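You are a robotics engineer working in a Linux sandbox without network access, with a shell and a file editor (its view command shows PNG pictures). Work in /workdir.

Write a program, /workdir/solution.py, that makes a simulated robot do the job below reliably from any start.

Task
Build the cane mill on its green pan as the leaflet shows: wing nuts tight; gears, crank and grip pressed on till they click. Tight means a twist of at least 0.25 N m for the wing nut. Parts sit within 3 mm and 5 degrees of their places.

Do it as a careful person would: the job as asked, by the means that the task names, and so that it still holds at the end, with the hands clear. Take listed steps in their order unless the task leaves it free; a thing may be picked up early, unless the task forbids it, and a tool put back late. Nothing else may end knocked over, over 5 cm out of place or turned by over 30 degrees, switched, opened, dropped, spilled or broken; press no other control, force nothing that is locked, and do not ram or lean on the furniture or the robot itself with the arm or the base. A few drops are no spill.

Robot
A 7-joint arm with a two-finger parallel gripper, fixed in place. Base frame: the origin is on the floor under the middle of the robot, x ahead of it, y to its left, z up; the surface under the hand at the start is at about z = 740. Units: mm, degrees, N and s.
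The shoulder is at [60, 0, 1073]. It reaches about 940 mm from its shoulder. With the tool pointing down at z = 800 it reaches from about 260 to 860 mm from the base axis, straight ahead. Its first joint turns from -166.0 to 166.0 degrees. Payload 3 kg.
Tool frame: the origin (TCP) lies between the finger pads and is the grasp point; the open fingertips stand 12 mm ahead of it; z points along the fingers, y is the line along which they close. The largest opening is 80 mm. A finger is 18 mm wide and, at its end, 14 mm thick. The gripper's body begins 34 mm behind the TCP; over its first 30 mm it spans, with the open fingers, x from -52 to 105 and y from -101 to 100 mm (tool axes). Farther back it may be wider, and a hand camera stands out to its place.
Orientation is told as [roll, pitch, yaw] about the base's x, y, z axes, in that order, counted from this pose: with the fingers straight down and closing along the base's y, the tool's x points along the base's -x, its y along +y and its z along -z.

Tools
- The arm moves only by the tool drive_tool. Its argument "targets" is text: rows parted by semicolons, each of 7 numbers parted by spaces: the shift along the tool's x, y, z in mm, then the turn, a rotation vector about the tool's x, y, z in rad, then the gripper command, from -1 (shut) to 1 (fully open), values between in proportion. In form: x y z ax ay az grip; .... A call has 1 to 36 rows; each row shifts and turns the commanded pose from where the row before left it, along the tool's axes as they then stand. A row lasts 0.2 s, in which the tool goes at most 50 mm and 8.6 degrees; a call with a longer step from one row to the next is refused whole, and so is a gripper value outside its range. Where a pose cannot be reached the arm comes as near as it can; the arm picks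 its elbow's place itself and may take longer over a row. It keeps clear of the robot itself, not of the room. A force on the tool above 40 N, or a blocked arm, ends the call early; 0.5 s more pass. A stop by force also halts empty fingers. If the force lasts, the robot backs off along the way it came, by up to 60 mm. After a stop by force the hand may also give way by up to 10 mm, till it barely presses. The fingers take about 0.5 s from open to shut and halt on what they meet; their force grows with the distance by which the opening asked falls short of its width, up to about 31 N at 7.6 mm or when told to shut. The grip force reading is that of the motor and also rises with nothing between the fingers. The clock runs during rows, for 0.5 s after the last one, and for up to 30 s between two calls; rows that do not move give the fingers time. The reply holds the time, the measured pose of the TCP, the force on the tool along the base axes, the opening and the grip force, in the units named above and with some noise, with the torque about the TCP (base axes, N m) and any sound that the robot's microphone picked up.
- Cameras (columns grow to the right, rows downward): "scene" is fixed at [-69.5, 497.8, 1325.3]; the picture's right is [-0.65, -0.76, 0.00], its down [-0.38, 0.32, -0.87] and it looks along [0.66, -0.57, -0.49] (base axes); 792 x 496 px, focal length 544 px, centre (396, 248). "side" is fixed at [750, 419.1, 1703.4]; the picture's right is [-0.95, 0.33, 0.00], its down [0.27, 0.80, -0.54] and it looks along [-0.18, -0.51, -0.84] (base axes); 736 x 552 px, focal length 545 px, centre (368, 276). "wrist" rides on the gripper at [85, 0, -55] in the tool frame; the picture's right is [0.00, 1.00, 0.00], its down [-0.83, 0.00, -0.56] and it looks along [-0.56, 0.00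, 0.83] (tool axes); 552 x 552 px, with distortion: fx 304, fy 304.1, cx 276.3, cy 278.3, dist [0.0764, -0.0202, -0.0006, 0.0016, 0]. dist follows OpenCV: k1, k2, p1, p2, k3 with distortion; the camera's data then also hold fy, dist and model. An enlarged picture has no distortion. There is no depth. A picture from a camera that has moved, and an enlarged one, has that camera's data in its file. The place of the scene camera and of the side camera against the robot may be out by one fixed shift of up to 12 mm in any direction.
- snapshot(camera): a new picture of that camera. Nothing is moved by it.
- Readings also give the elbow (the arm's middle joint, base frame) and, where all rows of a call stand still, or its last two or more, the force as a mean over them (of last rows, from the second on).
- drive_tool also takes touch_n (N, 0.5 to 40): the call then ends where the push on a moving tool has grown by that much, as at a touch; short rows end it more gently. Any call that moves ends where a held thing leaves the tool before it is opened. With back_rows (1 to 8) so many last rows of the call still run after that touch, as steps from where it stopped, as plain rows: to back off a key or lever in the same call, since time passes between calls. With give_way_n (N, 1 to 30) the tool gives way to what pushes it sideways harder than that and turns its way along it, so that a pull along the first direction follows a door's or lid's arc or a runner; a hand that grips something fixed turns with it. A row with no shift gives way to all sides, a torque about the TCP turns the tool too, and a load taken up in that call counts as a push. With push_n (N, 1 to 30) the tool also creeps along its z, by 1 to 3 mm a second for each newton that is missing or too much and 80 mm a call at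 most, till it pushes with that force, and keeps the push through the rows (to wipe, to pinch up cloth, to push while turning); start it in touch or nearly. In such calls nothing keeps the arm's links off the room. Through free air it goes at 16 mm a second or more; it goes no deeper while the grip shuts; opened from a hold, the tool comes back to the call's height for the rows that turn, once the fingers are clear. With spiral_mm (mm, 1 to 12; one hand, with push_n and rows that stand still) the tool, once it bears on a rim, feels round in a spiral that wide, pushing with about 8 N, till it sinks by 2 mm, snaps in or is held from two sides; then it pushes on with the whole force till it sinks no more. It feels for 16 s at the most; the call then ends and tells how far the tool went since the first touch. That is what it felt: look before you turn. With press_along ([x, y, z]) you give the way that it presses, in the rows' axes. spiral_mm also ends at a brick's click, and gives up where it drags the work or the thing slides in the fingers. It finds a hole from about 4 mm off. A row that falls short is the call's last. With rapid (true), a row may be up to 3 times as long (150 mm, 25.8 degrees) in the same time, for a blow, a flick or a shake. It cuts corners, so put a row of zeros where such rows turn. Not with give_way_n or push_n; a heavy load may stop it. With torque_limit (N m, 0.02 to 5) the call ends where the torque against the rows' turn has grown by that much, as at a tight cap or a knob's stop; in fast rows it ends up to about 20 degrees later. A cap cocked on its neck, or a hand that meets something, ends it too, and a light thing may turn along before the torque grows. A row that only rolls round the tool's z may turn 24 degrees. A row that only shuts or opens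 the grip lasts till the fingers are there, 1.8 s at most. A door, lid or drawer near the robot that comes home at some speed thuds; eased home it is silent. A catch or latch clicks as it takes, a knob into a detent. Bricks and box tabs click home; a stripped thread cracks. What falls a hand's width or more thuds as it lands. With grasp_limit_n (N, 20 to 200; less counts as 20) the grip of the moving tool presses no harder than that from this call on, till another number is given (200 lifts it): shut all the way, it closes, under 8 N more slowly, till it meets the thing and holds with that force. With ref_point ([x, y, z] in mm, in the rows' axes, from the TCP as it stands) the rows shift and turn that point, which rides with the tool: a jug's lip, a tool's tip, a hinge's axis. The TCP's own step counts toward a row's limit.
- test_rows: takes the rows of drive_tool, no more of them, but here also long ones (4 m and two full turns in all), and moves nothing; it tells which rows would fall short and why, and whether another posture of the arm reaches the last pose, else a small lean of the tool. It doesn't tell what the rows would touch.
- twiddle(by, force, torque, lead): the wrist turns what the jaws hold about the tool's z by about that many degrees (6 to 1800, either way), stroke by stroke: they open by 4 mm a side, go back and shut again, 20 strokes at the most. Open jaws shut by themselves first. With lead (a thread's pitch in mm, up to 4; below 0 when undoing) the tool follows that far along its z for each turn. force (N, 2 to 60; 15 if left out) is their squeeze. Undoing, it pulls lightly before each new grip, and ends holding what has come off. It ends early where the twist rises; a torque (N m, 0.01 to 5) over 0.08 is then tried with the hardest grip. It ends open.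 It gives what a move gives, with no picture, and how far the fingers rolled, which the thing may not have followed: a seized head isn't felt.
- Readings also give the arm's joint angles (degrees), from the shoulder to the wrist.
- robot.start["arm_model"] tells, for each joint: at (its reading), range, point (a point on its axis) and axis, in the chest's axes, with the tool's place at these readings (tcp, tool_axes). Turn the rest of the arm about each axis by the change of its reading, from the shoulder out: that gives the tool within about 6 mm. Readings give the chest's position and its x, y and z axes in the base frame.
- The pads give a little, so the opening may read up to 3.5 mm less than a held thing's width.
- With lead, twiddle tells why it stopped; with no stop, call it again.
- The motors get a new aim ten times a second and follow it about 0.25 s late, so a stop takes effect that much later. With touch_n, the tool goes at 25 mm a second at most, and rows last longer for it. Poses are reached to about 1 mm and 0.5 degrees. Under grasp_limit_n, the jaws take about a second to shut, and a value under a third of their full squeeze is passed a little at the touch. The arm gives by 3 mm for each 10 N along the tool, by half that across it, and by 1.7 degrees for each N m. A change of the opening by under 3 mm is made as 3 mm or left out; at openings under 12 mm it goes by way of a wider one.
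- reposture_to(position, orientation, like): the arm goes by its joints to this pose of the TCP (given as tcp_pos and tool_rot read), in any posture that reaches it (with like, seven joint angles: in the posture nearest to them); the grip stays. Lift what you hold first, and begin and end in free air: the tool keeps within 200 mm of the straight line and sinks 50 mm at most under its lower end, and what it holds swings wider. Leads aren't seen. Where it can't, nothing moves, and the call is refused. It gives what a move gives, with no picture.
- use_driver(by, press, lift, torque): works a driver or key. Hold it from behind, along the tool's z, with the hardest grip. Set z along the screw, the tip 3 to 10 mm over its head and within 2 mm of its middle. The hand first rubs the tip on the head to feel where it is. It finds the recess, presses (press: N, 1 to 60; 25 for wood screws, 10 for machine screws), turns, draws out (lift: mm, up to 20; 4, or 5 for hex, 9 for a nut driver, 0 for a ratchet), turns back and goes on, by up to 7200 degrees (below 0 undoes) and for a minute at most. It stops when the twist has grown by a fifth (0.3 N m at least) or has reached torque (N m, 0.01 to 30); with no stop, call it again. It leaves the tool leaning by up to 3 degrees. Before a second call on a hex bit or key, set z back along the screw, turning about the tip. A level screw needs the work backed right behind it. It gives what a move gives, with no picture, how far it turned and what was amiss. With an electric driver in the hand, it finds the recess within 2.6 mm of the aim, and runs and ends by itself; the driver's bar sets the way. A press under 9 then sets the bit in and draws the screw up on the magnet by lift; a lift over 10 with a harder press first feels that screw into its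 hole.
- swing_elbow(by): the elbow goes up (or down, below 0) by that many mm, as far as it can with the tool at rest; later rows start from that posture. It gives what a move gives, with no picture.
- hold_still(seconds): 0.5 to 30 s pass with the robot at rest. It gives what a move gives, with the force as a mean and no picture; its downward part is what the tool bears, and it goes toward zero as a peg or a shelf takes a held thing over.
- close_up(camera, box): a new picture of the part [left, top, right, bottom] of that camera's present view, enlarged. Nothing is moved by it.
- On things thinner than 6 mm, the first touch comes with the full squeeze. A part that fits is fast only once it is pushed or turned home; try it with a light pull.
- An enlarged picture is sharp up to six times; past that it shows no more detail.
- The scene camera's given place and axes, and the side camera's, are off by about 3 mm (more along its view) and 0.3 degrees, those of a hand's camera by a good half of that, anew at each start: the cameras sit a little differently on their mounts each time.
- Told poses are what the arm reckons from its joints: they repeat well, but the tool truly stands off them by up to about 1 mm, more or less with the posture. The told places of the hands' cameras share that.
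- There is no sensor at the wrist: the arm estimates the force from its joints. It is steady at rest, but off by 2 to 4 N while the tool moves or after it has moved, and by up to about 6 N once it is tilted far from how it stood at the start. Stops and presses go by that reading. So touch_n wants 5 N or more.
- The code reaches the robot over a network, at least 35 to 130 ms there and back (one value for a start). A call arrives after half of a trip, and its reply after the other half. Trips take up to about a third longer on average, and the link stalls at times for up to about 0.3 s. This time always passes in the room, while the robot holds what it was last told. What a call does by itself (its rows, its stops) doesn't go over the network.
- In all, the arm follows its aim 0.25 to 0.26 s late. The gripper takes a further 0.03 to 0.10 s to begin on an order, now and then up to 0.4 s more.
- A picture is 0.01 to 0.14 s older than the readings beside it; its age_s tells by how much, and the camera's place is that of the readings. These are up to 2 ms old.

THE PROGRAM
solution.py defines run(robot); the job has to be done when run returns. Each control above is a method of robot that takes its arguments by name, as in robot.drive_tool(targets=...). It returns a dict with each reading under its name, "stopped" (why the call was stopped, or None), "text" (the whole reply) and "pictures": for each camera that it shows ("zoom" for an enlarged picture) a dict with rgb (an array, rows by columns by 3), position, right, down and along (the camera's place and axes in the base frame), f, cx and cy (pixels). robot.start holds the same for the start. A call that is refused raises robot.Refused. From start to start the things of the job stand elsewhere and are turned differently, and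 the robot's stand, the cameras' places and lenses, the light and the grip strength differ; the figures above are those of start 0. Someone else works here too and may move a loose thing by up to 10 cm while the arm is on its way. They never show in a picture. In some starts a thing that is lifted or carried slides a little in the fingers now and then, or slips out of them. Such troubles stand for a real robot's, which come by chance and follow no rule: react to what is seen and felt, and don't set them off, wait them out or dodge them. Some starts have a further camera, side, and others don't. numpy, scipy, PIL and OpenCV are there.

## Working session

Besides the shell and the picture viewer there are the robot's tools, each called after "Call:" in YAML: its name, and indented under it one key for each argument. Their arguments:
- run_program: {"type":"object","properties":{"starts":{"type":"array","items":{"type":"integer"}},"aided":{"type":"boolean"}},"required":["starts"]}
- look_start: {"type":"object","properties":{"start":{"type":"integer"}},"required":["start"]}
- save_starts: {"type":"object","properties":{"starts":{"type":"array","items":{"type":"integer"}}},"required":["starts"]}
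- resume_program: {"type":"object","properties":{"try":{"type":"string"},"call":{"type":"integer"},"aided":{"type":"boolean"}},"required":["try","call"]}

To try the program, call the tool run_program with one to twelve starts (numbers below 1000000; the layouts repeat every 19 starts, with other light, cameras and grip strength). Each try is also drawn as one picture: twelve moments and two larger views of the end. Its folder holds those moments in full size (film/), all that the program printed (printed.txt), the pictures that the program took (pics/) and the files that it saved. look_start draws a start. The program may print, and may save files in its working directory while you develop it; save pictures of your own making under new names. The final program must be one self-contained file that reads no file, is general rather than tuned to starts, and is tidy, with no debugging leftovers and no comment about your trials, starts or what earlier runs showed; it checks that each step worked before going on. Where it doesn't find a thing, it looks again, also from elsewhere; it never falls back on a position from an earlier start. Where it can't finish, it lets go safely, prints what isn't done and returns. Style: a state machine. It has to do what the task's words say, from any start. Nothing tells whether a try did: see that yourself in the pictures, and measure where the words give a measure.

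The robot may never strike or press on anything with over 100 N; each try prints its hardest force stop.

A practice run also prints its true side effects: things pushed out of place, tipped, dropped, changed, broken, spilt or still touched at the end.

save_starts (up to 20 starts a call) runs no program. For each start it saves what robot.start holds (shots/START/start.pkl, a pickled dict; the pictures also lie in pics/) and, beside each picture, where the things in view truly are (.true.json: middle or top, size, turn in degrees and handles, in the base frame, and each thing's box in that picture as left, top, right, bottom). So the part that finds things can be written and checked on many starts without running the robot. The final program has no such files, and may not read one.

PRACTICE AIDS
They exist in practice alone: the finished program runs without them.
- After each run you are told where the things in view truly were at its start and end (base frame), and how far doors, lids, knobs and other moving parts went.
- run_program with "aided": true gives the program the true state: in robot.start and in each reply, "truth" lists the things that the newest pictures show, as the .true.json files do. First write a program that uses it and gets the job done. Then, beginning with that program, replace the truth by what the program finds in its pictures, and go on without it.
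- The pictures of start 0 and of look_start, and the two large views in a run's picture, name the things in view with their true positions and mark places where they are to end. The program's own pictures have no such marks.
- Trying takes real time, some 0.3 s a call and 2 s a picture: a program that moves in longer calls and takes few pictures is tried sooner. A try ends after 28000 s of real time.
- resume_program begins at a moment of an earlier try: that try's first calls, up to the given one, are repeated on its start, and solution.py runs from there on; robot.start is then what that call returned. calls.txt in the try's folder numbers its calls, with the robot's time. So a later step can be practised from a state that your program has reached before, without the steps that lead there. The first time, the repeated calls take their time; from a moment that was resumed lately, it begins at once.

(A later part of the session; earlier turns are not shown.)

```bash
cd /workdir && cat src/80_build.py
```

```text
# ---------------------------------------------------------------- the job

MOST_TRIES = 18
ERRAND_TRIES = 6
MOST_STROKES = 24
MOST_SEARCHES = 3
MOST_FAULTS = 5
MOST_SECONDS = 3600
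GIVE = 0.3
PITCH = 1.5
TIGHT = 0.7


class Build:
    """The job as a state machine: each state is a method that returns the next one."""

    def __init__(self, robot):
        self.arm, self.scene = Arm(robot), Scene()
        self.planner = Planner(self.arm, self.scene)
        self.eyes = Eyes(self.arm, self.scene, self.planner)
        self.steps, self.avoid = leaflet_steps(), []
        self.step = self.errand = self.quarry = self.thing = self.move = self.origin = self.place = self.in_mill = None
        self.misses, self.stalls, self.fast, self.jolted = 0, 0, False, False

    def run(self, state=None):
        state, faults = state or self.find_mill, 0
        while state:
            log("STATE", state.__name__, self.step.kind.name if self.step else "")
            checkpoint(self, state)
            try:
                state = state()
            except (self.arm.robot.Refused, ArithmeticError, LookupError, ValueError, cv2.error) as fault:
                log("  FAULT", __import__("traceback").format_exc())
                print(f"Trouble in {state.__name__}: {fault}")
                faults += 1
                state = self.take_stock if faults < MOST_FAULTS else self.give_up if faults == MOST_FAULTS else None

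    @property
    def to_do(self):
        return [step for step in self.steps if not step.thing]

    def holds(self):
        return self.arm.opening > 2.5 and "left the tool" not in (self.arm.stopped or "")

    def holding(self, place):
        """The tool pose that brings the held part to a place."""
        return place @ inverse(self.scene.in_hand)

    def offset(self, thing, step):
        """How far the thing is beside and above its seat, and how much it leans."""
        T = inverse(self.scene.mill @ step.seat) @ thing.pose
        T = max((T @ flip for flip in thing.kind.flips), key=lambda T: T[2, 2])
        return np.linalg.norm(T[:2, 3]), T[2, 3], angle(T[:3, 2], Z)

    def let_go(self):
        """Opens the fingers as far as there is room, and backs the hand away."""
        arm, thing = self.arm, self.thing
        arm.grip(self.planner.opening(arm.tool, arm.posture, arm.opening + 1, thing))
        self.scene.held = None
        arm.line(arm.aim @ shift(0, 0, -BACK_OFF), 80)

    # ---- getting to know the table

    def find_mill(self):
        for azimuth in (0, -44, 44, -88, 88, -22, 22, -66, 66):
            if self.eyes.station(azimuth, 380, 470, 12):
                self.eyes.scan([BASE])
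            if self.scene.of(BASE):
                return self.survey
        return self.give_up

    def survey(self):
        eyes, ahead = self.eyes, heading(self.scene.mill[:, 1])
        for azimuth in (0, -20, 20):
            if eyes.station(ahead + azimuth, 380, 450, -15) and eyes.find_leaflet(ahead):
                break
        eyes.search(KINDS)
        log("missing", [k.name for k in self.scene.missing()])
        if not any(eyes.calibrate() > FOUND for _ in range(2)):
            return self.give_up
        log("calibrated", unscrew(self.arm.correction) * (1, 1, 1, 573, 573, 573), self.scene.mill[:3, 3])
        return self.begin_step

    def begin_step(self):
        """Takes up the next step, unless a later step's part has to be moved before the mill shuts it in."""
        if self.jolted:
            return self.review
        if not self.to_do:
            return self.finish
        self.step, self.errand, self.avoid = self.to_do[0], None, []
        for thing, step in self.planner.shut_in(self.to_do).items():
            if step.kind is not self.step.kind and step.tries < ERRAND_TRIES:
                self.step, self.errand = step, thing
                return self.choose
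        return self.locate_seat

    def locate_seat(self):
        """Looks at the shaft, and at the gear to mesh with, if the step's part has such."""
        step, scene = self.step, self.scene
        if step.kind is STEEL_GEAR:
            brass = scene.of(BRASS_GEAR)[0]
            self.eyes.inspect(brass, IN_MILL)
            twist = wrap(heading((inverse(scene.mill) @ brass.pose)[:, 0]), 360 / TEETH)
            step.seat[:3, :3] = turn(Z, -twist / 2)[:3, :3]
        if step.shaft:
            carrier, tip = step.shaft[0].thing, step.shaft[1]
            self.eyes.inspect(carrier, IN_MILL)
            log("  shaft", carry(inverse(scene.mill) @ carrier.pose, tip)[:2] - step.seat[:2, 3])
            step.seat[:2, 3] = carry(inverse(scene.mill) @ carrier.pose, tip)[:2]
        return self.choose

    def search(self):
        """Finds the things that were lost from sight; the step's part may have fallen into its place."""
        scene, step = self.scene, self.step
        seat = scene.mill @ step.seat
        if any(kind is step.kind and np.linalg.norm((spot - seat[:3, 3])[:2]) < 60 for kind, spot in scene.lost):
            thing = Thing(step.kind, raised(seat, step.stop))
            if not self.errand and self.eyes.inspect(thing, IN_MILL) and thing.clear:
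                scene.things.append(thing)
                self.thing, self.place, self.misses = thing, seat, 0
                return self.check
        self.eyes.search([step.kind] + [kind for kind, _ in scene.lost])
        log("missing", [k.name for k in self.scene.missing()])
        step.searches += not scene.loose(step.kind)
        if step.searches == MOST_SEARCHES:
            step.tries = MOST_TRIES
        return self.begin_step if self.errand or self.jolted else self.choose

    def review(self):
        """After a fall or a knock, makes sure that the parts which only stand in the mill are still there."""
        self.jolted = False
        covered = any(thing.fitted for thing in self.scene.of(BRIDGE))
        for step in self.steps:
            if step.thing and (step.kind is STRAINER or not covered):
                if not self.eyes.inspect(step.thing, IN_MILL):
                    self.scene.forget(step.thing)
                    step.thing = None
        return self.begin_step

    # ---- taking a part

    def choose(self):
        """Picks a part for the step, sees how it lies now, and plans how to take it."""
        step, scene = self.step, self.scene
        step.tries, self.quarry = step.tries + 1, None
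        if self.arm.reply["clock"] > MOST_SECONDS:
            return self.give_up
        if step.tries > (ERRAND_TRIES if self.errand else MOST_TRIES):
            return self.begin_step if self.errand else self.give_up
        if scene.lost or not scene.loose(step.kind):
            return self.search
        things = sorted(scene.loose(step.kind), key=lambda t: abs(np.linalg.norm(t.middle[:2]) - 480))
        for self.thing in [self.errand] if self.errand else things:
            if not self.eyes.inspect(self.thing):
                scene.forget(self.thing)
                return self.search
            self.eyes.scan()
            if scene.lost:
                return self.search
            if self.avoid or not self.thing.clear:
                self.eyes.scrutinise(self.thing)
            self.move, self.in_mill = ((self.planner.detour(self.thing, step, self.avoid), False) if self.errand
                                       else self.planner.transfer(self.thing, step, self.avoid))
            if self.move:
                log("  move", self.move.cost, self.in_mill, "grasp at", self.move.grasp[:3, 3], "w", self.move.width, "tilt", tilts((self.thing.pose @ self.move.grasp)[None]), "at", self.thing.middle)
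                return self.approach
        return self.improvise

    def improvise(self):
        """The part cannot be taken squarely: plans a rough move for it, or to rake it in, or to move a neighbour."""
        scene, thing = self.scene, self.thing
        self.move, self.in_mill = self.planner.rescue(thing, self.avoid), False
        if self.move:
            log("  rescue", "grasp at", self.move.grasp[:3, 3], "span", self.move.span, "tilt", tilts((thing.pose @ self.move.grasp)[None]), "drag", None if self.move.drag is None else self.move.drag[:3, 3])
            return self.approach
        bars = [bar for bar in scene.loose(BRIDGE) + scene.of(RACK) if bar is not thing]
        rake = bars[0] if bars and np.linalg.norm(thing.middle[:2]) > FAR else None
        self.move = rake and self.eyes.inspect(rake) and self.planner.raking_move(thing, rake, self.avoid)
        if self.move:
            log("  rake", rake.kind.name, "grasp at", self.move.grasp[:3, 3], "tilt", tilts((rake.pose @ self.move.grasp)[None]))
            self.thing, self.quarry = rake, thing
            return self.approach
        others = [(step, other) for step in self.to_do for other in scene.loose(step.kind)
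                  if other is not thing and step.tries < ERRAND_TRIES]
        gaps = [100 * step.tries if other is rake else
                thing.shape.distance(carry(inverse(thing.pose), other.marks)).min() + 30 * step.tries
                for step, other in others]
        if min(gaps, default=np.inf) < 160:
            (self.step, self.errand), self.avoid = others[np.argmin(gaps)], []
            return self.choose
        self.avoid = []
        return self.begin_step

    def approach(self):
        """Brings the open hand before the part and makes sure that it still lies there."""
        arm, thing, move = self.arm, self.thing, self.move
        planned = thing.pose
        take = planned @ move.grasp
        if not self.planner.travel(take @ shift(0, 0, -STAND_OFF), move.posture):
            self.avoid.append(move.grasp)
            return self.choose
        arm.grip(self.planner.opening(take, move.posture, move.span, thing))
        if not self.eyes.confirm(thing):
            self.avoid.append(move.grasp)
            return self.choose
        if not thing.kind.fold:
            thing.pose = thing.pose @ turn(Z, heading((inverse(thing.pose) @ planned)[:, 0]))
        distance, degrees = gap(take, thing.pose @ move.grasp)
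        return self.grasp if distance < 5 and degrees < 8 else self.choose

    def grasp(self):
        arm, thing, move = self.arm, self.thing, self.move
        take = thing.pose @ move.grasp
        arm.line(take @ shift(0, 0, -45), 100)
        arm.line(take @ shift(0, 0, -5), 25, touch_n=9)
        for _ in range(2):
            if gap(arm.tool, take)[0] > 1.5:
                arm.line(take, 8, touch_n=9)
        log("  at grasp", arm.stopped, unscrew(inverse(take) @ arm.tool)[:3], arm.force)
        if gap(arm.tool, take)[0] < 3:
            arm.grip(0)
            log("  width", arm.opening, move.width, arm.reply["grip_force"], arm.force)
            if move.width - 5.5 < arm.opening < move.span + 3:
                thing.pose = thing.pose @ move.slew
                self.scene.held, self.scene.in_hand = thing, inverse(arm.tool) @ thing.pose
                self.origin = thing.pose, arm.posture
                return self.lift if move.drag is None else self.drag
        self.avoid.append(move.grasp)
        arm.grip(self.planner.opening(arm.tool, arm.posture, move.span, thing))
        arm.line(arm.aim @ shift(0, 0, -STAND_OFF), 80)
        return self.choose

    def drag(self):
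        arm = self.arm
        arm.line(self.move.drag @ raised(arm.aim, 1), 25, touch_n=15)
        log("  dragged", arm.stopped, arm.force)
        return self.leave

    def lift(self):
        arm, step = self.arm, self.step
        beside, above, _ = self.offset(self.thing, step)
        lifted = arm.line(raised(arm.aim, LIFT + (max(0, step.entry - above) if beside < 6 else 0)), 25, touch_n=18)
        if not self.holds():
            return self.recover
        if not lifted and arm.stopped:
            self.avoid.append(self.move.grasp)
            self.let_go()
            return self.choose
        self.eyes.check_held()
        self.misses = self.stalls = 0
        return self.rake if self.quarry else self.carry

    def rake(self):
        """Pushes the distant part toward the robot with the side of the bar in the hand."""
        arm, bar, quarry = self.arm, self.thing, self.quarry
        sweep = self.planner.sweep(quarry, bar, self.origin[0], inverse(self.scene.in_hand)[None], np.r_[arm.opening])
        if sweep and self.planner.travel(raised(sweep.tools[0], STAND_OFF), sweep.posture) and self.holds():
            if arm.line(sweep.tools[0], 25, touch_n=8):
                arm.drive(sweep.tools, touch_n=15)
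                quarry.pose = sweep.outcome
            log("  raked", arm.stopped, arm.force, len(sweep.tools), sweep.outcome[:3, 3])
            arm.line(raised(arm.aim, STAND_OFF), 60)
        if not self.holds():
            return self.recover
        self.eyes.check_held()
        return self.carry

    def recover(self):
        """The part has left the fingers: lets it come to rest, and marks where to look for it."""
        arm, scene, thing = self.arm, self.scene, self.thing
        thing.pose, scene.held = arm.tool @ scene.in_hand, None
        log("  LOST", arm.stopped, arm.opening, thing.middle)
        self.jolted = scene.near_mill(thing.middle)
        scene.forget(thing)
        arm.stay(10)
        arm.line(arm.aim @ shift(0, 0, -BACK_OFF), 80)
        return self.search

    # ---- bringing it to its place

    def carry(self):
        """Carries the part to above its seat or, if it cannot be fitted as it is held, to a free spot or back."""
        step = self.step
        found = self.in_mill and self.stalls < 2 and self.planner.destination(step, True)
        self.in_mill = bool(found)
        found = found or not self.quarry and self.stalls < 4 and self.planner.destination(step, False)
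        found = found or self.stalls < 6 and self.origin
        if not found:
            self.place = raised(self.thing.pose, self.scene.floor - self.thing.corners[:, 2].min())
            return self.set_down
        self.place, posture = found
        above = raised(self.place, HOVER)
        if self.in_mill:
            above = pose(at=self.scene.mill[:3, 0] * step.aside + step.entry * Z) @ above
        arrived = self.planner.travel(self.holding(above), posture)
        log("  carried", arrived, self.in_mill, "tilt", tilts(self.arm.tool[None]), self.arm.opening, self.arm.stopped)
        if not self.holds():
            return self.recover
        if not arrived:
            self.stalls += 1
            self.eyes.check_held()
            return self.carry
        return self.align if self.in_mill else self.set_down

    def set_down(self):
        """Lays the part on the table, to take it anew."""
        arm, scene, thing = self.arm, self.scene, self.thing
        self.eyes.check_held()
        clear = carry(self.place, thing.shape.corners)[:, 2].min() - scene.floor
        arm.line(self.holding(raised(self.place, 12 - min(clear, 0))), 60)
        arm.line(self.holding(raised(self.place, -clear - 3 if clear < 5 else 1)), 15, touch_n=6)
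        log("  set down", str(arm.stopped)[:18], carry(arm.tool @ scene.in_hand, thing.shape.corners)[:, 2].min() - scene.floor, arm.force)
        return self.leave

    def leave(self):
        """Lets go of the part on the table."""
        scene, thing = self.scene, self.thing
        if not self.holds():
            return self.recover
        thing.pose = raised(thing.kind.settled(self.arm.tool @ scene.in_hand), scene.floor)
        self.let_go()
        self.step.detours += 1
        self.avoid = []
        return self.watch

    def watch(self):
        """Sees how the part has come to rest, and shuns a way of laying it down that has not worked."""
        scene, step, thing = self.scene, self.step, self.thing
        spot, lean = thing.middle, angle(thing.pose[:3, 2], Z)
        if not self.eyes.inspect(thing):
            scene.forget(thing)
            self.eyes.search([thing.kind])
        as_meant = any(np.linalg.norm(t.middle - spot) < 130 and abs(angle(t.pose[:3, 2], Z) - lean) < 20
                       for t in scene.loose(thing.kind))
        log("  watched", as_meant, step.stage, lean, [angle(t.pose[:3, 2], Z) for t in scene.loose(thing.kind)])
        if step.stage is not None and not as_meant:
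            step.letdowns.append(step.stage)
            step.stages = None
        step.stage = None
        return self.begin_step if self.errand else self.choose

    def align(self):
        """Measures the part in the fingers and sets it right over its seat."""
        arm, step = self.arm, self.step
        before = self.scene.in_hand
        self.eyes.check_held()
        if not self.holds():
            return self.recover
        distance, degrees = gap(self.holding(self.place), self.place @ inverse(before))
        if distance > 4 or degrees > 5:
            arm.line(self.holding(raised(self.place, step.entry + HOVER)), 60)
            return self.carry
        arm.sounds = ""
        arm.line(self.holding(raised(self.place, step.entry + HOVER - 4)), 40)
        arm.line(self.holding(raised(self.place, step.entry + 5)), 40)
        arm.stay()
        log("  hover", arm.force, unscrew(inverse(arm.aim) @ arm.tool)[:3])
        return self.insert

    def insert(self):
        """Lowers the part until it bears on its seat."""
        arm, step, thing = self.arm, self.step, self.thing
        thing.pose = arm.tool @ self.scene.in_hand
        goal = step.drop or step.stop - 5
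        arm.line(raised(arm.aim, goal - self.offset(thing, step)[1]), 20, touch_n=10)
        if not self.holds():
            return self.recover
        self.eyes.check_held()
        log("  inserted", str(arm.stopped)[:18], *self.offset(thing, step), arm.force, arm.torque, arm.sounds.split())
        if self.offset(thing, step)[1] > step.stop + step.drop + 2.5:
            return self.free_part
        return self.press if step.shoulder and not arm.clicked else self.release

    def free_part(self):
        """The part has stopped short: tries again, feeling for the way in or turning a gear, then takes it anew."""
        arm, step = self.arm, self.step
        self.misses += 1
        above = self.offset(self.thing, step)[1]
        on_teeth = step.kind is STEEL_GEAR and above < 13
        if on_teeth:
            step.seat = step.seat @ turn(Z, 120 / TEETH)
        elif self.misses in (2, 4):
            arm.stay(8, push_n=10, spiral_mm=4, press_along=(-arm.aim[2, :3]).tolist())
            log("  spiral", arm.stopped)
            return self.insert if self.holds() else self.recover
        arm.line(raised(arm.aim, step.entry + HOVER - above), 40)
        if not self.holds():
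            return self.recover
        self.in_mill = self.misses < 5
        return self.align if self.in_mill and not on_teeth else self.carry

    def press(self):
        """Presses the part on, ever harder, until it clicks, and eases off."""
        arm = self.arm
        for force in (18, 23, 27, 30):
            if not arm.clicked:
                arm.stay(8, push_n=force, press_along=(-arm.aim[2, :3]).tolist())
                log("  pressed", force, str(arm.stopped)[:40], arm.clicked, arm.force, (arm.tool @ self.scene.in_hand)[2, 3] - self.place[2, 3])
        arm.line(raised(arm.aim, GIVE * max(0, arm.force[2])), 15)
        log("  eased", arm.force)
        return self.release

    def release(self):
        """Lets go of the part; by its grip the crank is first turned into line with the mill."""
        arm, step = self.arm, self.step
        if step.kind is GRIP and arm.clicked:
            back = pose(at=-step.seat[1, 3] * self.scene.mill[:3, 1])
            arm.line(back @ arm.aim, 10, touch_n=10)
            self.place, step.seat[1, 3] = back @ self.place, 0
        self.let_go()
        self.fast = bool(step.shoulder) and arm.clicked
        self.thing.pose = raised(self.place, 0 if self.fast else step.stop)
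        self.misses = 0
        return self.check

    def check(self):
        """Sees whether the part sits in its place, and whether it is still to be fastened."""
        step, thing = self.step, self.thing
        seen = step.kind is not STRAINER and self.eyes.confirm(thing, IN_MILL) or self.eyes.inspect(thing, IN_MILL)
        beside, above, lean = self.offset(thing, step)
        log("  check", seen, beside, above, lean, self.fast)
        if not self.fast:
            if not seen:
                self.scene.forget(thing)
                return self.search
            if beside > 3.5 or above > step.stop + 3.5 or lean > 5:
                return self.choose
            if step.kind is NUT or step.shoulder:
                self.misses += 1
                return self.choose if self.misses > 2 else self.tamp if step.shoulder else self.thread
        thing.fitted, step.thing, self.fast = True, thing, False
        return self.begin_step

    # ---- fastening it

    def reach_over(self, point, yaws, opening):
        """Takes the hand, pointing down, to above a point in the mill; gives its pose at the point, or None."""
        tools = np.array([tool_pose(point, yaw) for yaw in yaws])
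        cost, postures = self.planner.rate(tools, np.full(len(tools), opening - 8), self.thing,
                                           [lambda t: shift(0, 0, BACK_OFF) @ t])
        best = cost.argmin()
        if np.isfinite(cost[best]) and self.planner.travel(raised(tools[best], BACK_OFF + 10), postures[best]):
            self.arm.grip(opening)
            return tools[best]
        return None

    def tamp(self):
        """Pushes the part home with the fingertips."""
        arm, (opening, height) = self.arm, self.step.shoulder
        point = self.thing.pose[:3, 3] * (1, 1, 0) + (self.place[2, 3] + height + 12) * Z
        tool = self.reach_over(point, heading(self.scene.mill[:, 0]) + np.arange(0, 360, 30), opening)
        if tool is not None:
            arm.sounds = ""
            arm.line(raised(tool, 10), 80)
            arm.line(raised(tool, -13), 8, touch_n=36)
            self.fast = arm.clicked
            log("  tamped", arm.stopped, self.fast, arm.force, arm.tool[2, 3] - tool[2, 3])
            arm.line(raised(tool, BACK_OFF), 80)
        return self.check

    def thread(self):
        """Turns the nut down stroke by stroke, looking at it after each, until it is tight on the bridge."""
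        arm, nut = self.arm, self.thing
        tool = self.reach_over(nut.pose[:3, 3] + 15 * Z, heading(nut.pose[:, 0]) + np.array([0, 180]), 58)
        if tool is None:
            return self.give_up
        self.eyes.confirm(nut, IN_MILL)
        for _ in range(MOST_STROKES):
            back = wrap(heading(arm.tool[:, 0]) - heading(nut.pose[:, 0]), 180)
            wrist = math.degrees(arm.posture[6]) + back
            arm.roll(back - 180 * math.floor((wrist + 195) / 180) + 0.01, 23)
            arm.line(tool_pose(nut.pose[:3, 3] + 15 * Z, heading(-arm.tool[:, 0])), 50)
            arm.grip(0)
            before, stroke = arm.tool, min(300, 108 - math.degrees(arm.posture[6]))
            arm.roll(stroke, 12, PITCH * stroke / 360, torque_limit=TIGHT)
            tight = "torque" in (arm.stopped or "")
            turned = heading(arm.tool[:, 0]) - heading(before[:, 0])
            arm.grip(58)
            guess = about(nut.pose[:3, 3], turn(Z, turned)) @ raised(nut.pose, arm.tool[2, 3] - before[2, 3])
            guesses = [guess @ turn(Z, slip) for slip in (0, 15, 30, 45, 70)]
            picture = arm.photo(carry(guess, nut.shape.corners))
            nut.pose = self.eyes.best_fit(nut, guesses, picture, ON_THREAD, (3, 1.5, 1))[0]
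            log("  stroke", stroke, tight, self.eyes.best_fit(nut, guesses, picture, ON_THREAD, (3, 1.5, 1))[1], self.offset(nut, self.step)[1])
            self.fast = tight and self.offset(nut, self.step)[1] < 2
            if self.fast:
                break
        arm.line(raised(arm.aim, BACK_OFF), 100)
        return self.check

    # ---- ending

    def take_stock(self):
        """Goes on after a refused call or a failed reckoning."""
        if self.scene.held:
            self.stalls += 1
            return self.carry
        self.arm.line(raised(self.arm.aim, BACK_OFF), 40, touch_n=10)
        return self.begin_step if self.step else self.survey if self.scene.of(BASE) else self.find_mill

    def finish(self):
        self.eyes.station(heading(self.scene.mill[:, 1]), 380, 470, 12)
        self.arm.grip(OPEN)
        print("Not done: " + ", ".join(step.kind.name for step in self.to_do) if self.to_do else "Done.")

    def give_up(self):
        """Lays down what the hand holds, and ends."""
        arm = self.arm
        if self.scene.held:
            thing = self.scene.held
            thing.pose = arm.tool @ self.scene.in_hand
            arm.line(raised(arm.aim, self.scene.floor - thing.corners[:, 2].min()), 25, touch_n=6)
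            self.let_go()
        if self.scene.of(BASE):
            return self.finish
        print("Not done: the mill's base was not found.")
        return None
```

```bash
cd /workdir && cat src/20_parts.py src/50_scene.py src/55_steps.py
```

```text
# ---------------------------------------------------------------- the things on the table

TEETH = 11
BUSHING_X, STUD_X, RING_Y, PIN_X, BOARD_HEIGHT = 56.0, 125.0, -71.0, 111.0, 7.8
ALONG_X = turn(Z, 90) @ turn(X, 90)


def base_shape(walls):
    """The mill's base; without its walls only the crisp edges are left."""
    plain = dict(outline=walls)
    solids = [block(GREEN, -155, 155, -46, 46, 29, 40, outline=False),
              block(RED, -169.5, 169.5, -99.5, 54.8, 0, 29, **plain),
              block(GREEN, -155, 155, 42.5, 46, 29, 49, **plain),
              lathe(GREEN, [(27, 30), (27, 42)], y=RING_Y)]
    for side in (-1, 1):
        solids += [block(GREEN, *sorted((side * 151.5, side * 155)), -42.3, 42.3, 29, 49, **plain),
                   block(GREEN, *sorted((side * 12, side * 155)), -46, -42.5, 29, 49, **plain),
                   lathe(GREY, [(5, 40), (5, 174), (4, 176)], side * STUD_X, n=24)]
    bushings = (-BUSHING_X, 0, BUSHING_X)
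    solids += [lathe(BRASS, [(15, 40), (15, 54)], x) for x in bushings]
    screws = [rim(4, 30.8, x, -82) for x in (-150, -60, 60, 150)]
    return Shape(solids, [rim(8.1, 54, x) for x in bushings] + [rim(23.3, 42, y=RING_Y)] + screws)


def leaflet_shape():
    """The leaning card with its prop, the boxes ruled on it and its most colourful drawings."""
    lean = turn(X, 90 - 28)
    drawings = [[(-89, 39), (-16, 11), (7, 31), (-3, 69), (-70, 87)]]
    drawings += [[(x - 35, y + 8), (x + 17, y - 11), (x + 34, y), (x + 22, y + 12), (x - 22, y + 22)]
                 for x in (-162, -81, 0, 81, 162) for y in (112, 201)]
    rules = [((-202, y), (202, y)) for y in (8, 97, 186)] + [((x, 97), (x, 270)) for x in (-121.3, -40.5, 40.5, 121.3)]
    return Shape([block(GREY, -210.5, 210.5, 0, 297, -1.5, 0, place=lean),
                  prism(OTHER, [(8, 0), (160, 0), (136, 242)], -170, 170, place=ALONG_X, outline=False),
                  block(RED, 52, 192, 16.5, 81, 0, 0.3, place=lean)]
                 + [prism(RED, corners, 0, 0.3, place=lean, outline=False) for corners in drawings],
                 [carry(lean, [[(*a, 0.4), (*b, 0.4), Z, Z] for a, b in rules])], 4)


def roller_shape(colour, radius, length):
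    return Shape([lathe(colour, [(26, 12), (27, 13.5), (27, 90.5), (26, 92)]),
                  lathe(GREY, [(4.4, 0), (6, 2.5), (6, 14)]),
                  lathe(GREY, [(radius, 90), (radius, length - 4), (radius - 2.4, length)])])


def bridge_shape():
    holes = [(10.5, 0)] + [(r, side * x) for side in (-1, 1) for r, x in ((8.6, BUSHING_X), (7.3, STUD_X))]
    rings = [(14.5, 0), (12.5, -BUSHING_X), (12.5, BUSHING_X)]
    return Shape([block(RED, -149.9, 149.9, -22.9, 22.9, 0.2, 19.8)],
                 [rim(r, 20, x) for r, x in holes + rings] + [rim(r, 0, x, facing=-1) for r, x in holes])


def nut_shape():
    wing = [(9, 2.6), (17.4, 5.8), (24.3, 14.9), (21.8, 22.5), (15.3, 22.3), (9, 13.2)]
    wings = [prism(GREY, wing, -1.9, 1.9, place=turn(Z, side) @ turn(X, 90)) for side in (0, 180)]
    return Shape([lathe(GREY, [(10, 0), (10, 12.2)])] + wings, [rim(5.3, 12.2), rim(6.2, 0, facing=-1)], 1.0)


def gear_shape(colour, radius, height):
    tooth = [(21, -3.3), (27.6, -2.75), (31.5, -1), (31.5, 1), (27.6, 2.75), (21, 3.3)]
    teeth = [prism(colour, tooth, 0, 10, place=turn(Z, k * 360 / TEETH)) for k in range(TEETH)]
    return Shape([lathe(colour, [(22.6, 0), (22.6, 10)], n=44), lathe(colour, [(13, 9), (13, height)])] + teeth,
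                 bore(radius, height), 1.5)


def crank_shape():
    section = [(y + 2.7 * math.cos(a), z + 2.7 * math.sin(a))
               for k, (y, z) in enumerate(((6.3, 9.3), (-6.3, 9.3), (-6.3, 2.7), (6.3, 2.7)))
               for a in np.radians(90 * k + np.arange(0, 91, 30))]
    return Shape([prism(GREEN, section, 10, 121.5, place=ALONG_X), lathe(GREEN, [(15, 0), (15, 22)]),
                  lathe(GREY, [(4, 10), (4, 40.5), (3, 42)], PIN_X, n=24)], bore(8.3, 22), 1.5)


def grip_shape():
    return Shape([lathe(RED, [(13, 0), (13, 31)]), lathe(RED, [(13, 30.9), (14.9, 49.2), (9, 58)])],
                 [rim(6.1, 0, facing=-1)], 1.5)


def bore(radius, height):
    return [rim(radius, height), rim(radius, 0, facing=-1)]


class Kind:
    """A sort of thing: its shape, the ways it can lie, and where the fingers can take it.

    fold is the number of turns about z that leave it looking the same, 0 if it is round;
    a pinch is (x, z, width, turns from y to the directions of closing, reluctance); tugs only serve to drag it;
    weight is (newtons, x, z of the centre of mass).
    """

    def __init__(self, name, count, shape, rests, fold, pinches=(), weight=(0.0, 0, 0), tugs=(), reversible=False):
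        self.name, self.count, self.shape, self.fold = name, count, shape, fold
        self.pinches, self.tugs = list(pinches), list(tugs)
        self.weight, self.centre = weight[0], np.array([weight[1], 0.0, weight[2]])
        self.colour = shape.solids[0].colour
        self.rests = [self.laid(R) for R in rests]
        self.flips = [np.eye(4)] + [about(shape.middle, turn(X, 180))] * reversible

    def laid(self, R):
        """The thing turned by R, with its middle over the origin and its lowest point at z = 0."""
        middle = carry(R, self.shape.middle)
        return shift(-middle[0], -middle[1], -carry(R, self.shape.corners)[:, 2].min()) @ R

    def landings(self):
        """Each rest with the poses from which the thing, once let go, settles into it, and their lean."""
        found = []
        for rest in self.rests:
            found.append((rest, rest, 0))
            for axis in (X, -X, Y, -Y):
                leaning = [self.laid(turn(axis, lean) @ rest) for lean in range(0, 91, 15)]
                heights = np.array([carry(T, self.centre)[2] for T in leaning])
                found += [(rest, leaning[k], 15 * k) for k in range(1, 6)
                          if np.diff(heights)[:k + 1].min() > 0.15 and heights[k] - heights[0] < 35]
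        return found

    def yaws(self, rest):
        """Turns about the vertical that cover all the looks of the thing as it lies."""
        if abs(rest[2, 2]) < 0.99:
            return np.arange(0, 360, 10)
        return np.arange(0, 360 / self.fold, 10) if self.fold else [0]

    def attitudes(self):
        """Turns that cover all the looks of the thing, however it lies."""
        step = 10 if self.shape.radius > 45 else 16
        k = np.arange(41000 // step ** 2) + 0.5
        leans = np.degrees(np.arccos(1 - 2 * k / len(k) / len(self.flips)))
        spins = np.arange(0, 360 / self.fold, step) if self.fold else [0]
        angles = [(yaw, lean, spin) for yaw, lean in zip(137.508 * k, leans) for spin in spins]
        return Rotation.from_euler("ZYZ", angles, degrees=True).as_matrix()

    def settled(self, T):
        """The pose in which the thing comes to rest, over the same spot, when let go at T just above z = 0."""
        rest = min(self.landings, key=lambda landing: angle(landing[1][2, :3], T[2, :3]))[0]
        return shift(*carry(T, self.shape.middle)[:2], 0) @ self.laid(swing(T[:3, :3] @ rest[2, :3], Z) @ T)

    def grasps(self):
        return self.holds(self.pinches)

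    def rough_grasps(self):
        return self.holds(self.pinches + self.tugs)

    def holds(self, pinches):
        """Tool poses in the thing's frame at which only the pads touch it, their widths and reluctance."""
        skin, found = self.shape.skin(2.5), []
        leans = np.array([turn(Y, a) @ pose(POINTING_DOWN) @ shift(0, 0, -PAD_MIDDLE) for a in np.arange(0, 360, 7.5)])
        for x, z, width, directions, reluctance in pinches:
            free = None
            for direction in directions:
                tools = shift(x, 0, z) @ direction @ leans
                if free is None or directions is not ALL_ROUND:
                    free = np.ones(len(tools), bool)
                    for back, wider in ((0, 2.5), (10, 8), (20, 8), (35, 8)):
                        body, fingers = hand_clearance(tools @ shift(0, 0, -back), np.full(len(tools), width + wider),
                                                       0, skin, 4)
                        free &= (body > 2.5) & (fingers > 0.4)
                found += [(tool, width, reluctance) for tool in tools[free]]
        return tuple(np.array(column) for column in zip(*found))


UP, SIDE, DOWN = np.eye(4), turn(Y, 90), turn(X, 180)
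ALL_ROUND = [turn(Z, k * 180 / TEETH) for k in range(2 * TEETH)]
ACROSS, ALONG, ENDWAYS = [UP, turn(Z, 180)], [turn(Z, 90), turn(Z, -90)], [turn(X, 90), turn(X, -90)]
BY_THE_TIPS = [turn(Z, roll) @ shift(0, y, 0) @ along for roll in (0, 15, -15) for y in (2, -2) for along in ALONG]
TUG = 10.0


def round_pinches(width, heights, reluctance=0.0):
    return [(0, z, width, ALL_ROUND, reluctance + 0.2 * i) for i, z in enumerate(heights)]


def gear_kind(name, count, colour, radius, height):
    pinches = round_pinches(26, (20, 22.5, 25)) + round_pinches(63, (7, 12), 2) + [(0, height / 2, height, ENDWAYS, 2)]
    propped = turn(Y, 90 + math.degrees(math.atan2(18, height - 10)))
    return Kind(name, count, gear_shape(colour, radius, height), [UP, DOWN, SIDE, propped], TEETH, pinches, (1.5, 0, 8))


BASE = Kind("base", 1, base_shape(True), [UP], 1)
BASE_EDGES = base_shape(False)
LEAFLET = Kind("leaflet", 1, leaflet_shape(), [UP], 1)
RACK = Kind("roller rack", 1, Shape([block(PALE, -120, 120, -30, 30, 0, 18.8)]), [UP], 2,
            [(x, 12, 60, ACROSS, 0) for x in (-75, -40, 40, 75)], (1.6, 0, 9))
BOARD = Kind("peg board", 1, Shape([block(PALE, -60, 60, -20, 20, 0, BOARD_HEIGHT)] + [
    lathe(OTHER, [(4.5, 7), (4.5, 28)], x, n=12, outline=False) for x in (-40, 40)]), [UP], 2)
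STRAINER = Kind("strainer", 1, Shape([lathe(GREY, [(19.5, 0), (21, 1.6), (21, 32)])], [rim(18, 32)], 1.5),
                [UP, SIDE, DOWN], 0, round_pinches(42, (25, 20, 16, 10)) + [(0, 16, 32, ENDWAYS, 2)], (0.5, 0, 12))
DRIVE_ROLLER = Kind("drive roller", 1, roller_shape(PALE, 8, 165), [UP, SIDE], 0,
                    round_pinches(16, (140, 152, 124, 108)) + round_pinches(54, (80, 66, 52, 38, 24), 0.8),
                    (2.5, 0, 68), round_pinches(12, (2, 0, -3), TUG))
SIDE_ROLLER = Kind("side roller", 2, roller_shape(RED, 6, 140), [UP, SIDE], 0,
                   round_pinches(12, (126, 132, 116, 106)) + round_pinches(54, (80, 66, 52, 38, 24), 0.8),
                   (2, 0, 60), round_pinches(12, (2, 0, -3), TUG))
SLEEVE = Kind("sleeve", 2, Shape([lathe(GREEN, [(11, 0), (11, 96)])], bore(7.5, 96), 1.5), [UP, SIDE], 0,
              round_pinches(22, (92, 84, 66, 48)) + round_pinches(22, (4, 12, 30)), (0.5, 0, 48), reversible=True)
BRIDGE = Kind("bridge", 1, bridge_shape(), [UP, DOWN, turn(X, 90), turn(X, -90)], 2,
              [(x, z, 46, ACROSS, abs(x) / 40 + abs(z - 12) / 10)
               for x in (-80, -37, -20, 0, 20, 37, 80) for z in (12, 16, 8)]
              + [(x, 10, 20, ENDWAYS, 2) for x in (-28, 28)],
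              (1.8, 0, 10), [(x, 12, 46, ACROSS, TUG) for x in (-140, -110, 110, 140)])
NUT = Kind("wing nut", 2, nut_shape(), [UP, turn(X, 127), *[turn(X, 90) @ turn(Z, a) for a in (0, 17, -17)], DOWN], 2,
           [(0, z, 20, ACROSS, abs(z - 11.5)) for z in (11.5, 13, 9.5, 6)]
           + [(0, 15, 48.6, ALONG, 3), (0, 15, 48.6, BY_THE_TIPS, 4), (0, 10, 48.6, BY_THE_TIPS, 4.5)], (0.3, 0, 8))
BRASS_GEAR = gear_kind("brass gear", 1, BRASS, 8.3, 28)
STEEL_GEAR = gear_kind("steel gear", 2, GREY, 6.3, 25)
CRANK = Kind("crank", 1, crank_shape(), [UP, turn(Y, 3) @ turn(X, 90), turn(Y, 3) @ turn(X, -90)], 1,
             [(0, 12, 30, ACROSS, 0), (0, 15, 30, ACROSS, 0.3), (45, 10.5, 18, ACROSS, 1.5)]
             + [(PIN_X, z, 8, ALONG, 0.6) for z in (27, 33)] + [(0, z, 30, ALONG, 1) for z in (22, 25)]
             + [(x, 6, 12, ENDWAYS, 1) for x in (30, 48, 70, 92)] + [(0, 11, 22, ENDWAYS, 1.5)], (1.5, 48, 9))
GRIP = Kind("grip", 1, grip_shape(), [UP, turn(Y, 88), DOWN], 0,
            round_pinches(29.5, (49,)) + round_pinches(26, (24, 14), 0.3) + [(0, 29, 58, ENDWAYS, 2)], (0.3, 0, 31),
            round_pinches(26, (2,), TUG))
KINDS = [BASE, BRIDGE, RACK, DRIVE_ROLLER, SIDE_ROLLER, CRANK, BOARD, SLEEVE,
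         BRASS_GEAR, STEEL_GEAR, GRIP, STRAINER, NUT]


# ---------------------------------------------------------------- what stands where

class Thing:
    def __init__(self, kind, T):
        self.kind, self.shape, self.pose = kind, kind.shape, T
        self.fitted = kind in (BASE, LEAFLET)
        self.picture, self.clear = None, False

    @property
    def middle(self):
        return carry(self.pose, self.shape.middle)

    @property
    def corners(self):
        return carry(self.pose, self.shape.corners)

    @property
    def marks(self):
        """A few points spread over the thing."""
        skin = self.shape.skin(max(4, self.shape.radius // 5))
        return carry(self.pose, skin[::len(skin) // 40 + 1])


class Scene:
    """The things found so far, the one in the hand, the table, and the spots where things were lost from sight."""

    def __init__(self):
        self.things, self.held, self.in_hand, self.lost = [], None, None, []
        self.floor, self.table = TABLE_Z, np.zeros((0, 1, 2), np.float32)

    def of(self, kind):
        return [t for t in self.things if t.kind is kind]

    def loose(self, kind):
        return [t for t in self.of(kind) if not t.fitted]

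    def missing(self):
        return [kind for kind in KINDS if len(self.of(kind)) < kind.count]

    def unexplained(self, colour, spot):
        """Whether a thing of the colour is missing, and no known thing is at the spot."""
        alike = [t for t in self.things if t.kind.colour == colour and not t.fitted]
        return (any(kind.colour == colour for kind in self.missing())
                and all(t.shape.distance(carry(inverse(t.pose), spot[None]))[0] > 8 for t in alike))

    def near_mill(self, point):
        return BASE.shape.distance(carry(inverse(self.mill), np.r_[point[:2], self.floor + 20][None]))[0] < 60

    def forget(self, thing):
        self.things.remove(thing)
        self.lost.append((thing.kind, np.r_[thing.middle[:2], self.floor + 20]))

    @property
    def mill(self):
        return self.of(BASE)[0].pose

    def support(self, point):
        """Height of the table, or of the peg board, under the point."""
        on_board = any(board.shape.solids[0].distance(carry(inverse(board.pose), point) * (1, 1, 0) + Z) < 0
                       for board in self.of(BOARD))
        return self.floor + BOARD_HEIGHT * on_board

    def cloud(self, skip, fine=True):
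        """Points on everything but the skipped thing and the one in the hand."""
        spacing = {True: 4, False: 12}[fine]
        skins = [carry(t.pose, t.shape.skin(max(spacing, t.shape.radius // 25)))
                 for t in self.things if t is not skip and t is not self.held]
        points = np.vstack(skins + [np.zeros((0, 3))])
        return points[points[:, 2] > self.floor + 3]

    def in_the_way(self, picture, skip=None):
        """The shapes that may hide something in the picture."""
        shapes = [(t.shape, t.pose) for t in self.things if t is not skip
                  and (t.middle - picture.eye) @ picture.camera[:3, 2] > 0]
        return shapes + [(hand_shape(round(picture.opening)), picture.tool)]

    def extend_table(self, points):
        self.table = cv2.convexHull(np.vstack([self.table, points[:, None, :2].astype(np.float32)]))

    def on_table(self, point):
        """How far inside the table's edge the point is."""
        return cv2.pointPolygonTest(self.table, (float(point[0]), float(point[1])), True)


# ---------------------------------------------------------------- the leaflet's steps

class Step:
    """One part and its place in the mill.

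    entry is the height above the seat at which the part first meets what takes it, stop the height to which
    it slides freely, and drop the height at which it is let go. fussiness tells how much a leaning hand matters.
    A part that is pressed on has a shoulder (the opening and the height at which the fingertips bear on it),
    and goes on a shaft (the step that brought the shaft, and the shaft's tip in that part's frame).
    stages are the ways of laying the part down to take it anew; letdowns lists those after which it toppled.
    """

    def __init__(self, kind, at, entry, stop=0.0, drop=0.0, aside=0.0, fussiness=1.0, shoulder=None, shaft=None):
        self.kind, self.seat, self.entry, self.stop, self.drop = kind, shift(*at), entry, stop, drop
        self.aside, self.fussiness, self.shoulder, self.shaft = aside, fussiness, shoulder, shaft
        self.rests = kind.rests[1:] if kind in (DRIVE_ROLLER, SIDE_ROLLER) else kind.rests[:3 - (kind.fold == TEETH)]
        self.spins = np.array(ALL_ROUND if kind is NUT or not kind.fold else
                              [turn(Z, 360 * k / kind.fold) for k in range(kind.fold)])
        self.tries = self.detours = self.searches = 0
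        self.thing = self.stages = self.stage = None
        self.letdowns = []


def leaflet_steps():
    sides = (-1, 1)
    pressed = functools.partial(Step, stop=2.5, fussiness=3)
    drive = Step(DRIVE_ROLLER, (0, 0, 42.5), 12)
    rollers = [Step(SIDE_ROLLER, (side * BUSHING_X, 0, 42.5), 12, aside=side * 8) for side in sides]
    crank = pressed(CRANK, (0, 0, 185.8), 22, shoulder=(18, 22), shaft=(drive, (0, 0, 165)))
    return [Step(STRAINER, (0, RING_Y, 30), 12), drive, *rollers,
            *[Step(SLEEVE, (side * STUD_X, 0, 40), 136, drop=10) for side in sides],
            Step(BRIDGE, (0, 0, 136), 72, fussiness=2),
            *[Step(NUT, (side * STUD_X, 0, 155.7), 20, stop=8.5) for side in sides],
            pressed(BRASS_GEAR, (0, 0, 157.2), 50, shoulder=(31, 10), shaft=(drive, (0, 0, 165))),
            *[pressed(STEEL_GEAR, (side * BUSHING_X, 0, 157.2), 25, shoulder=(31, 10), shaft=(roller, (0, 0, 140)))
              for side, roller in zip(sides, rollers)],
            crank, pressed(GRIP, (PIN_X, 0, 197.6), 30, shoulder=(0, 58), shaft=(crank, (PIN_X, 0, 42)))]
```

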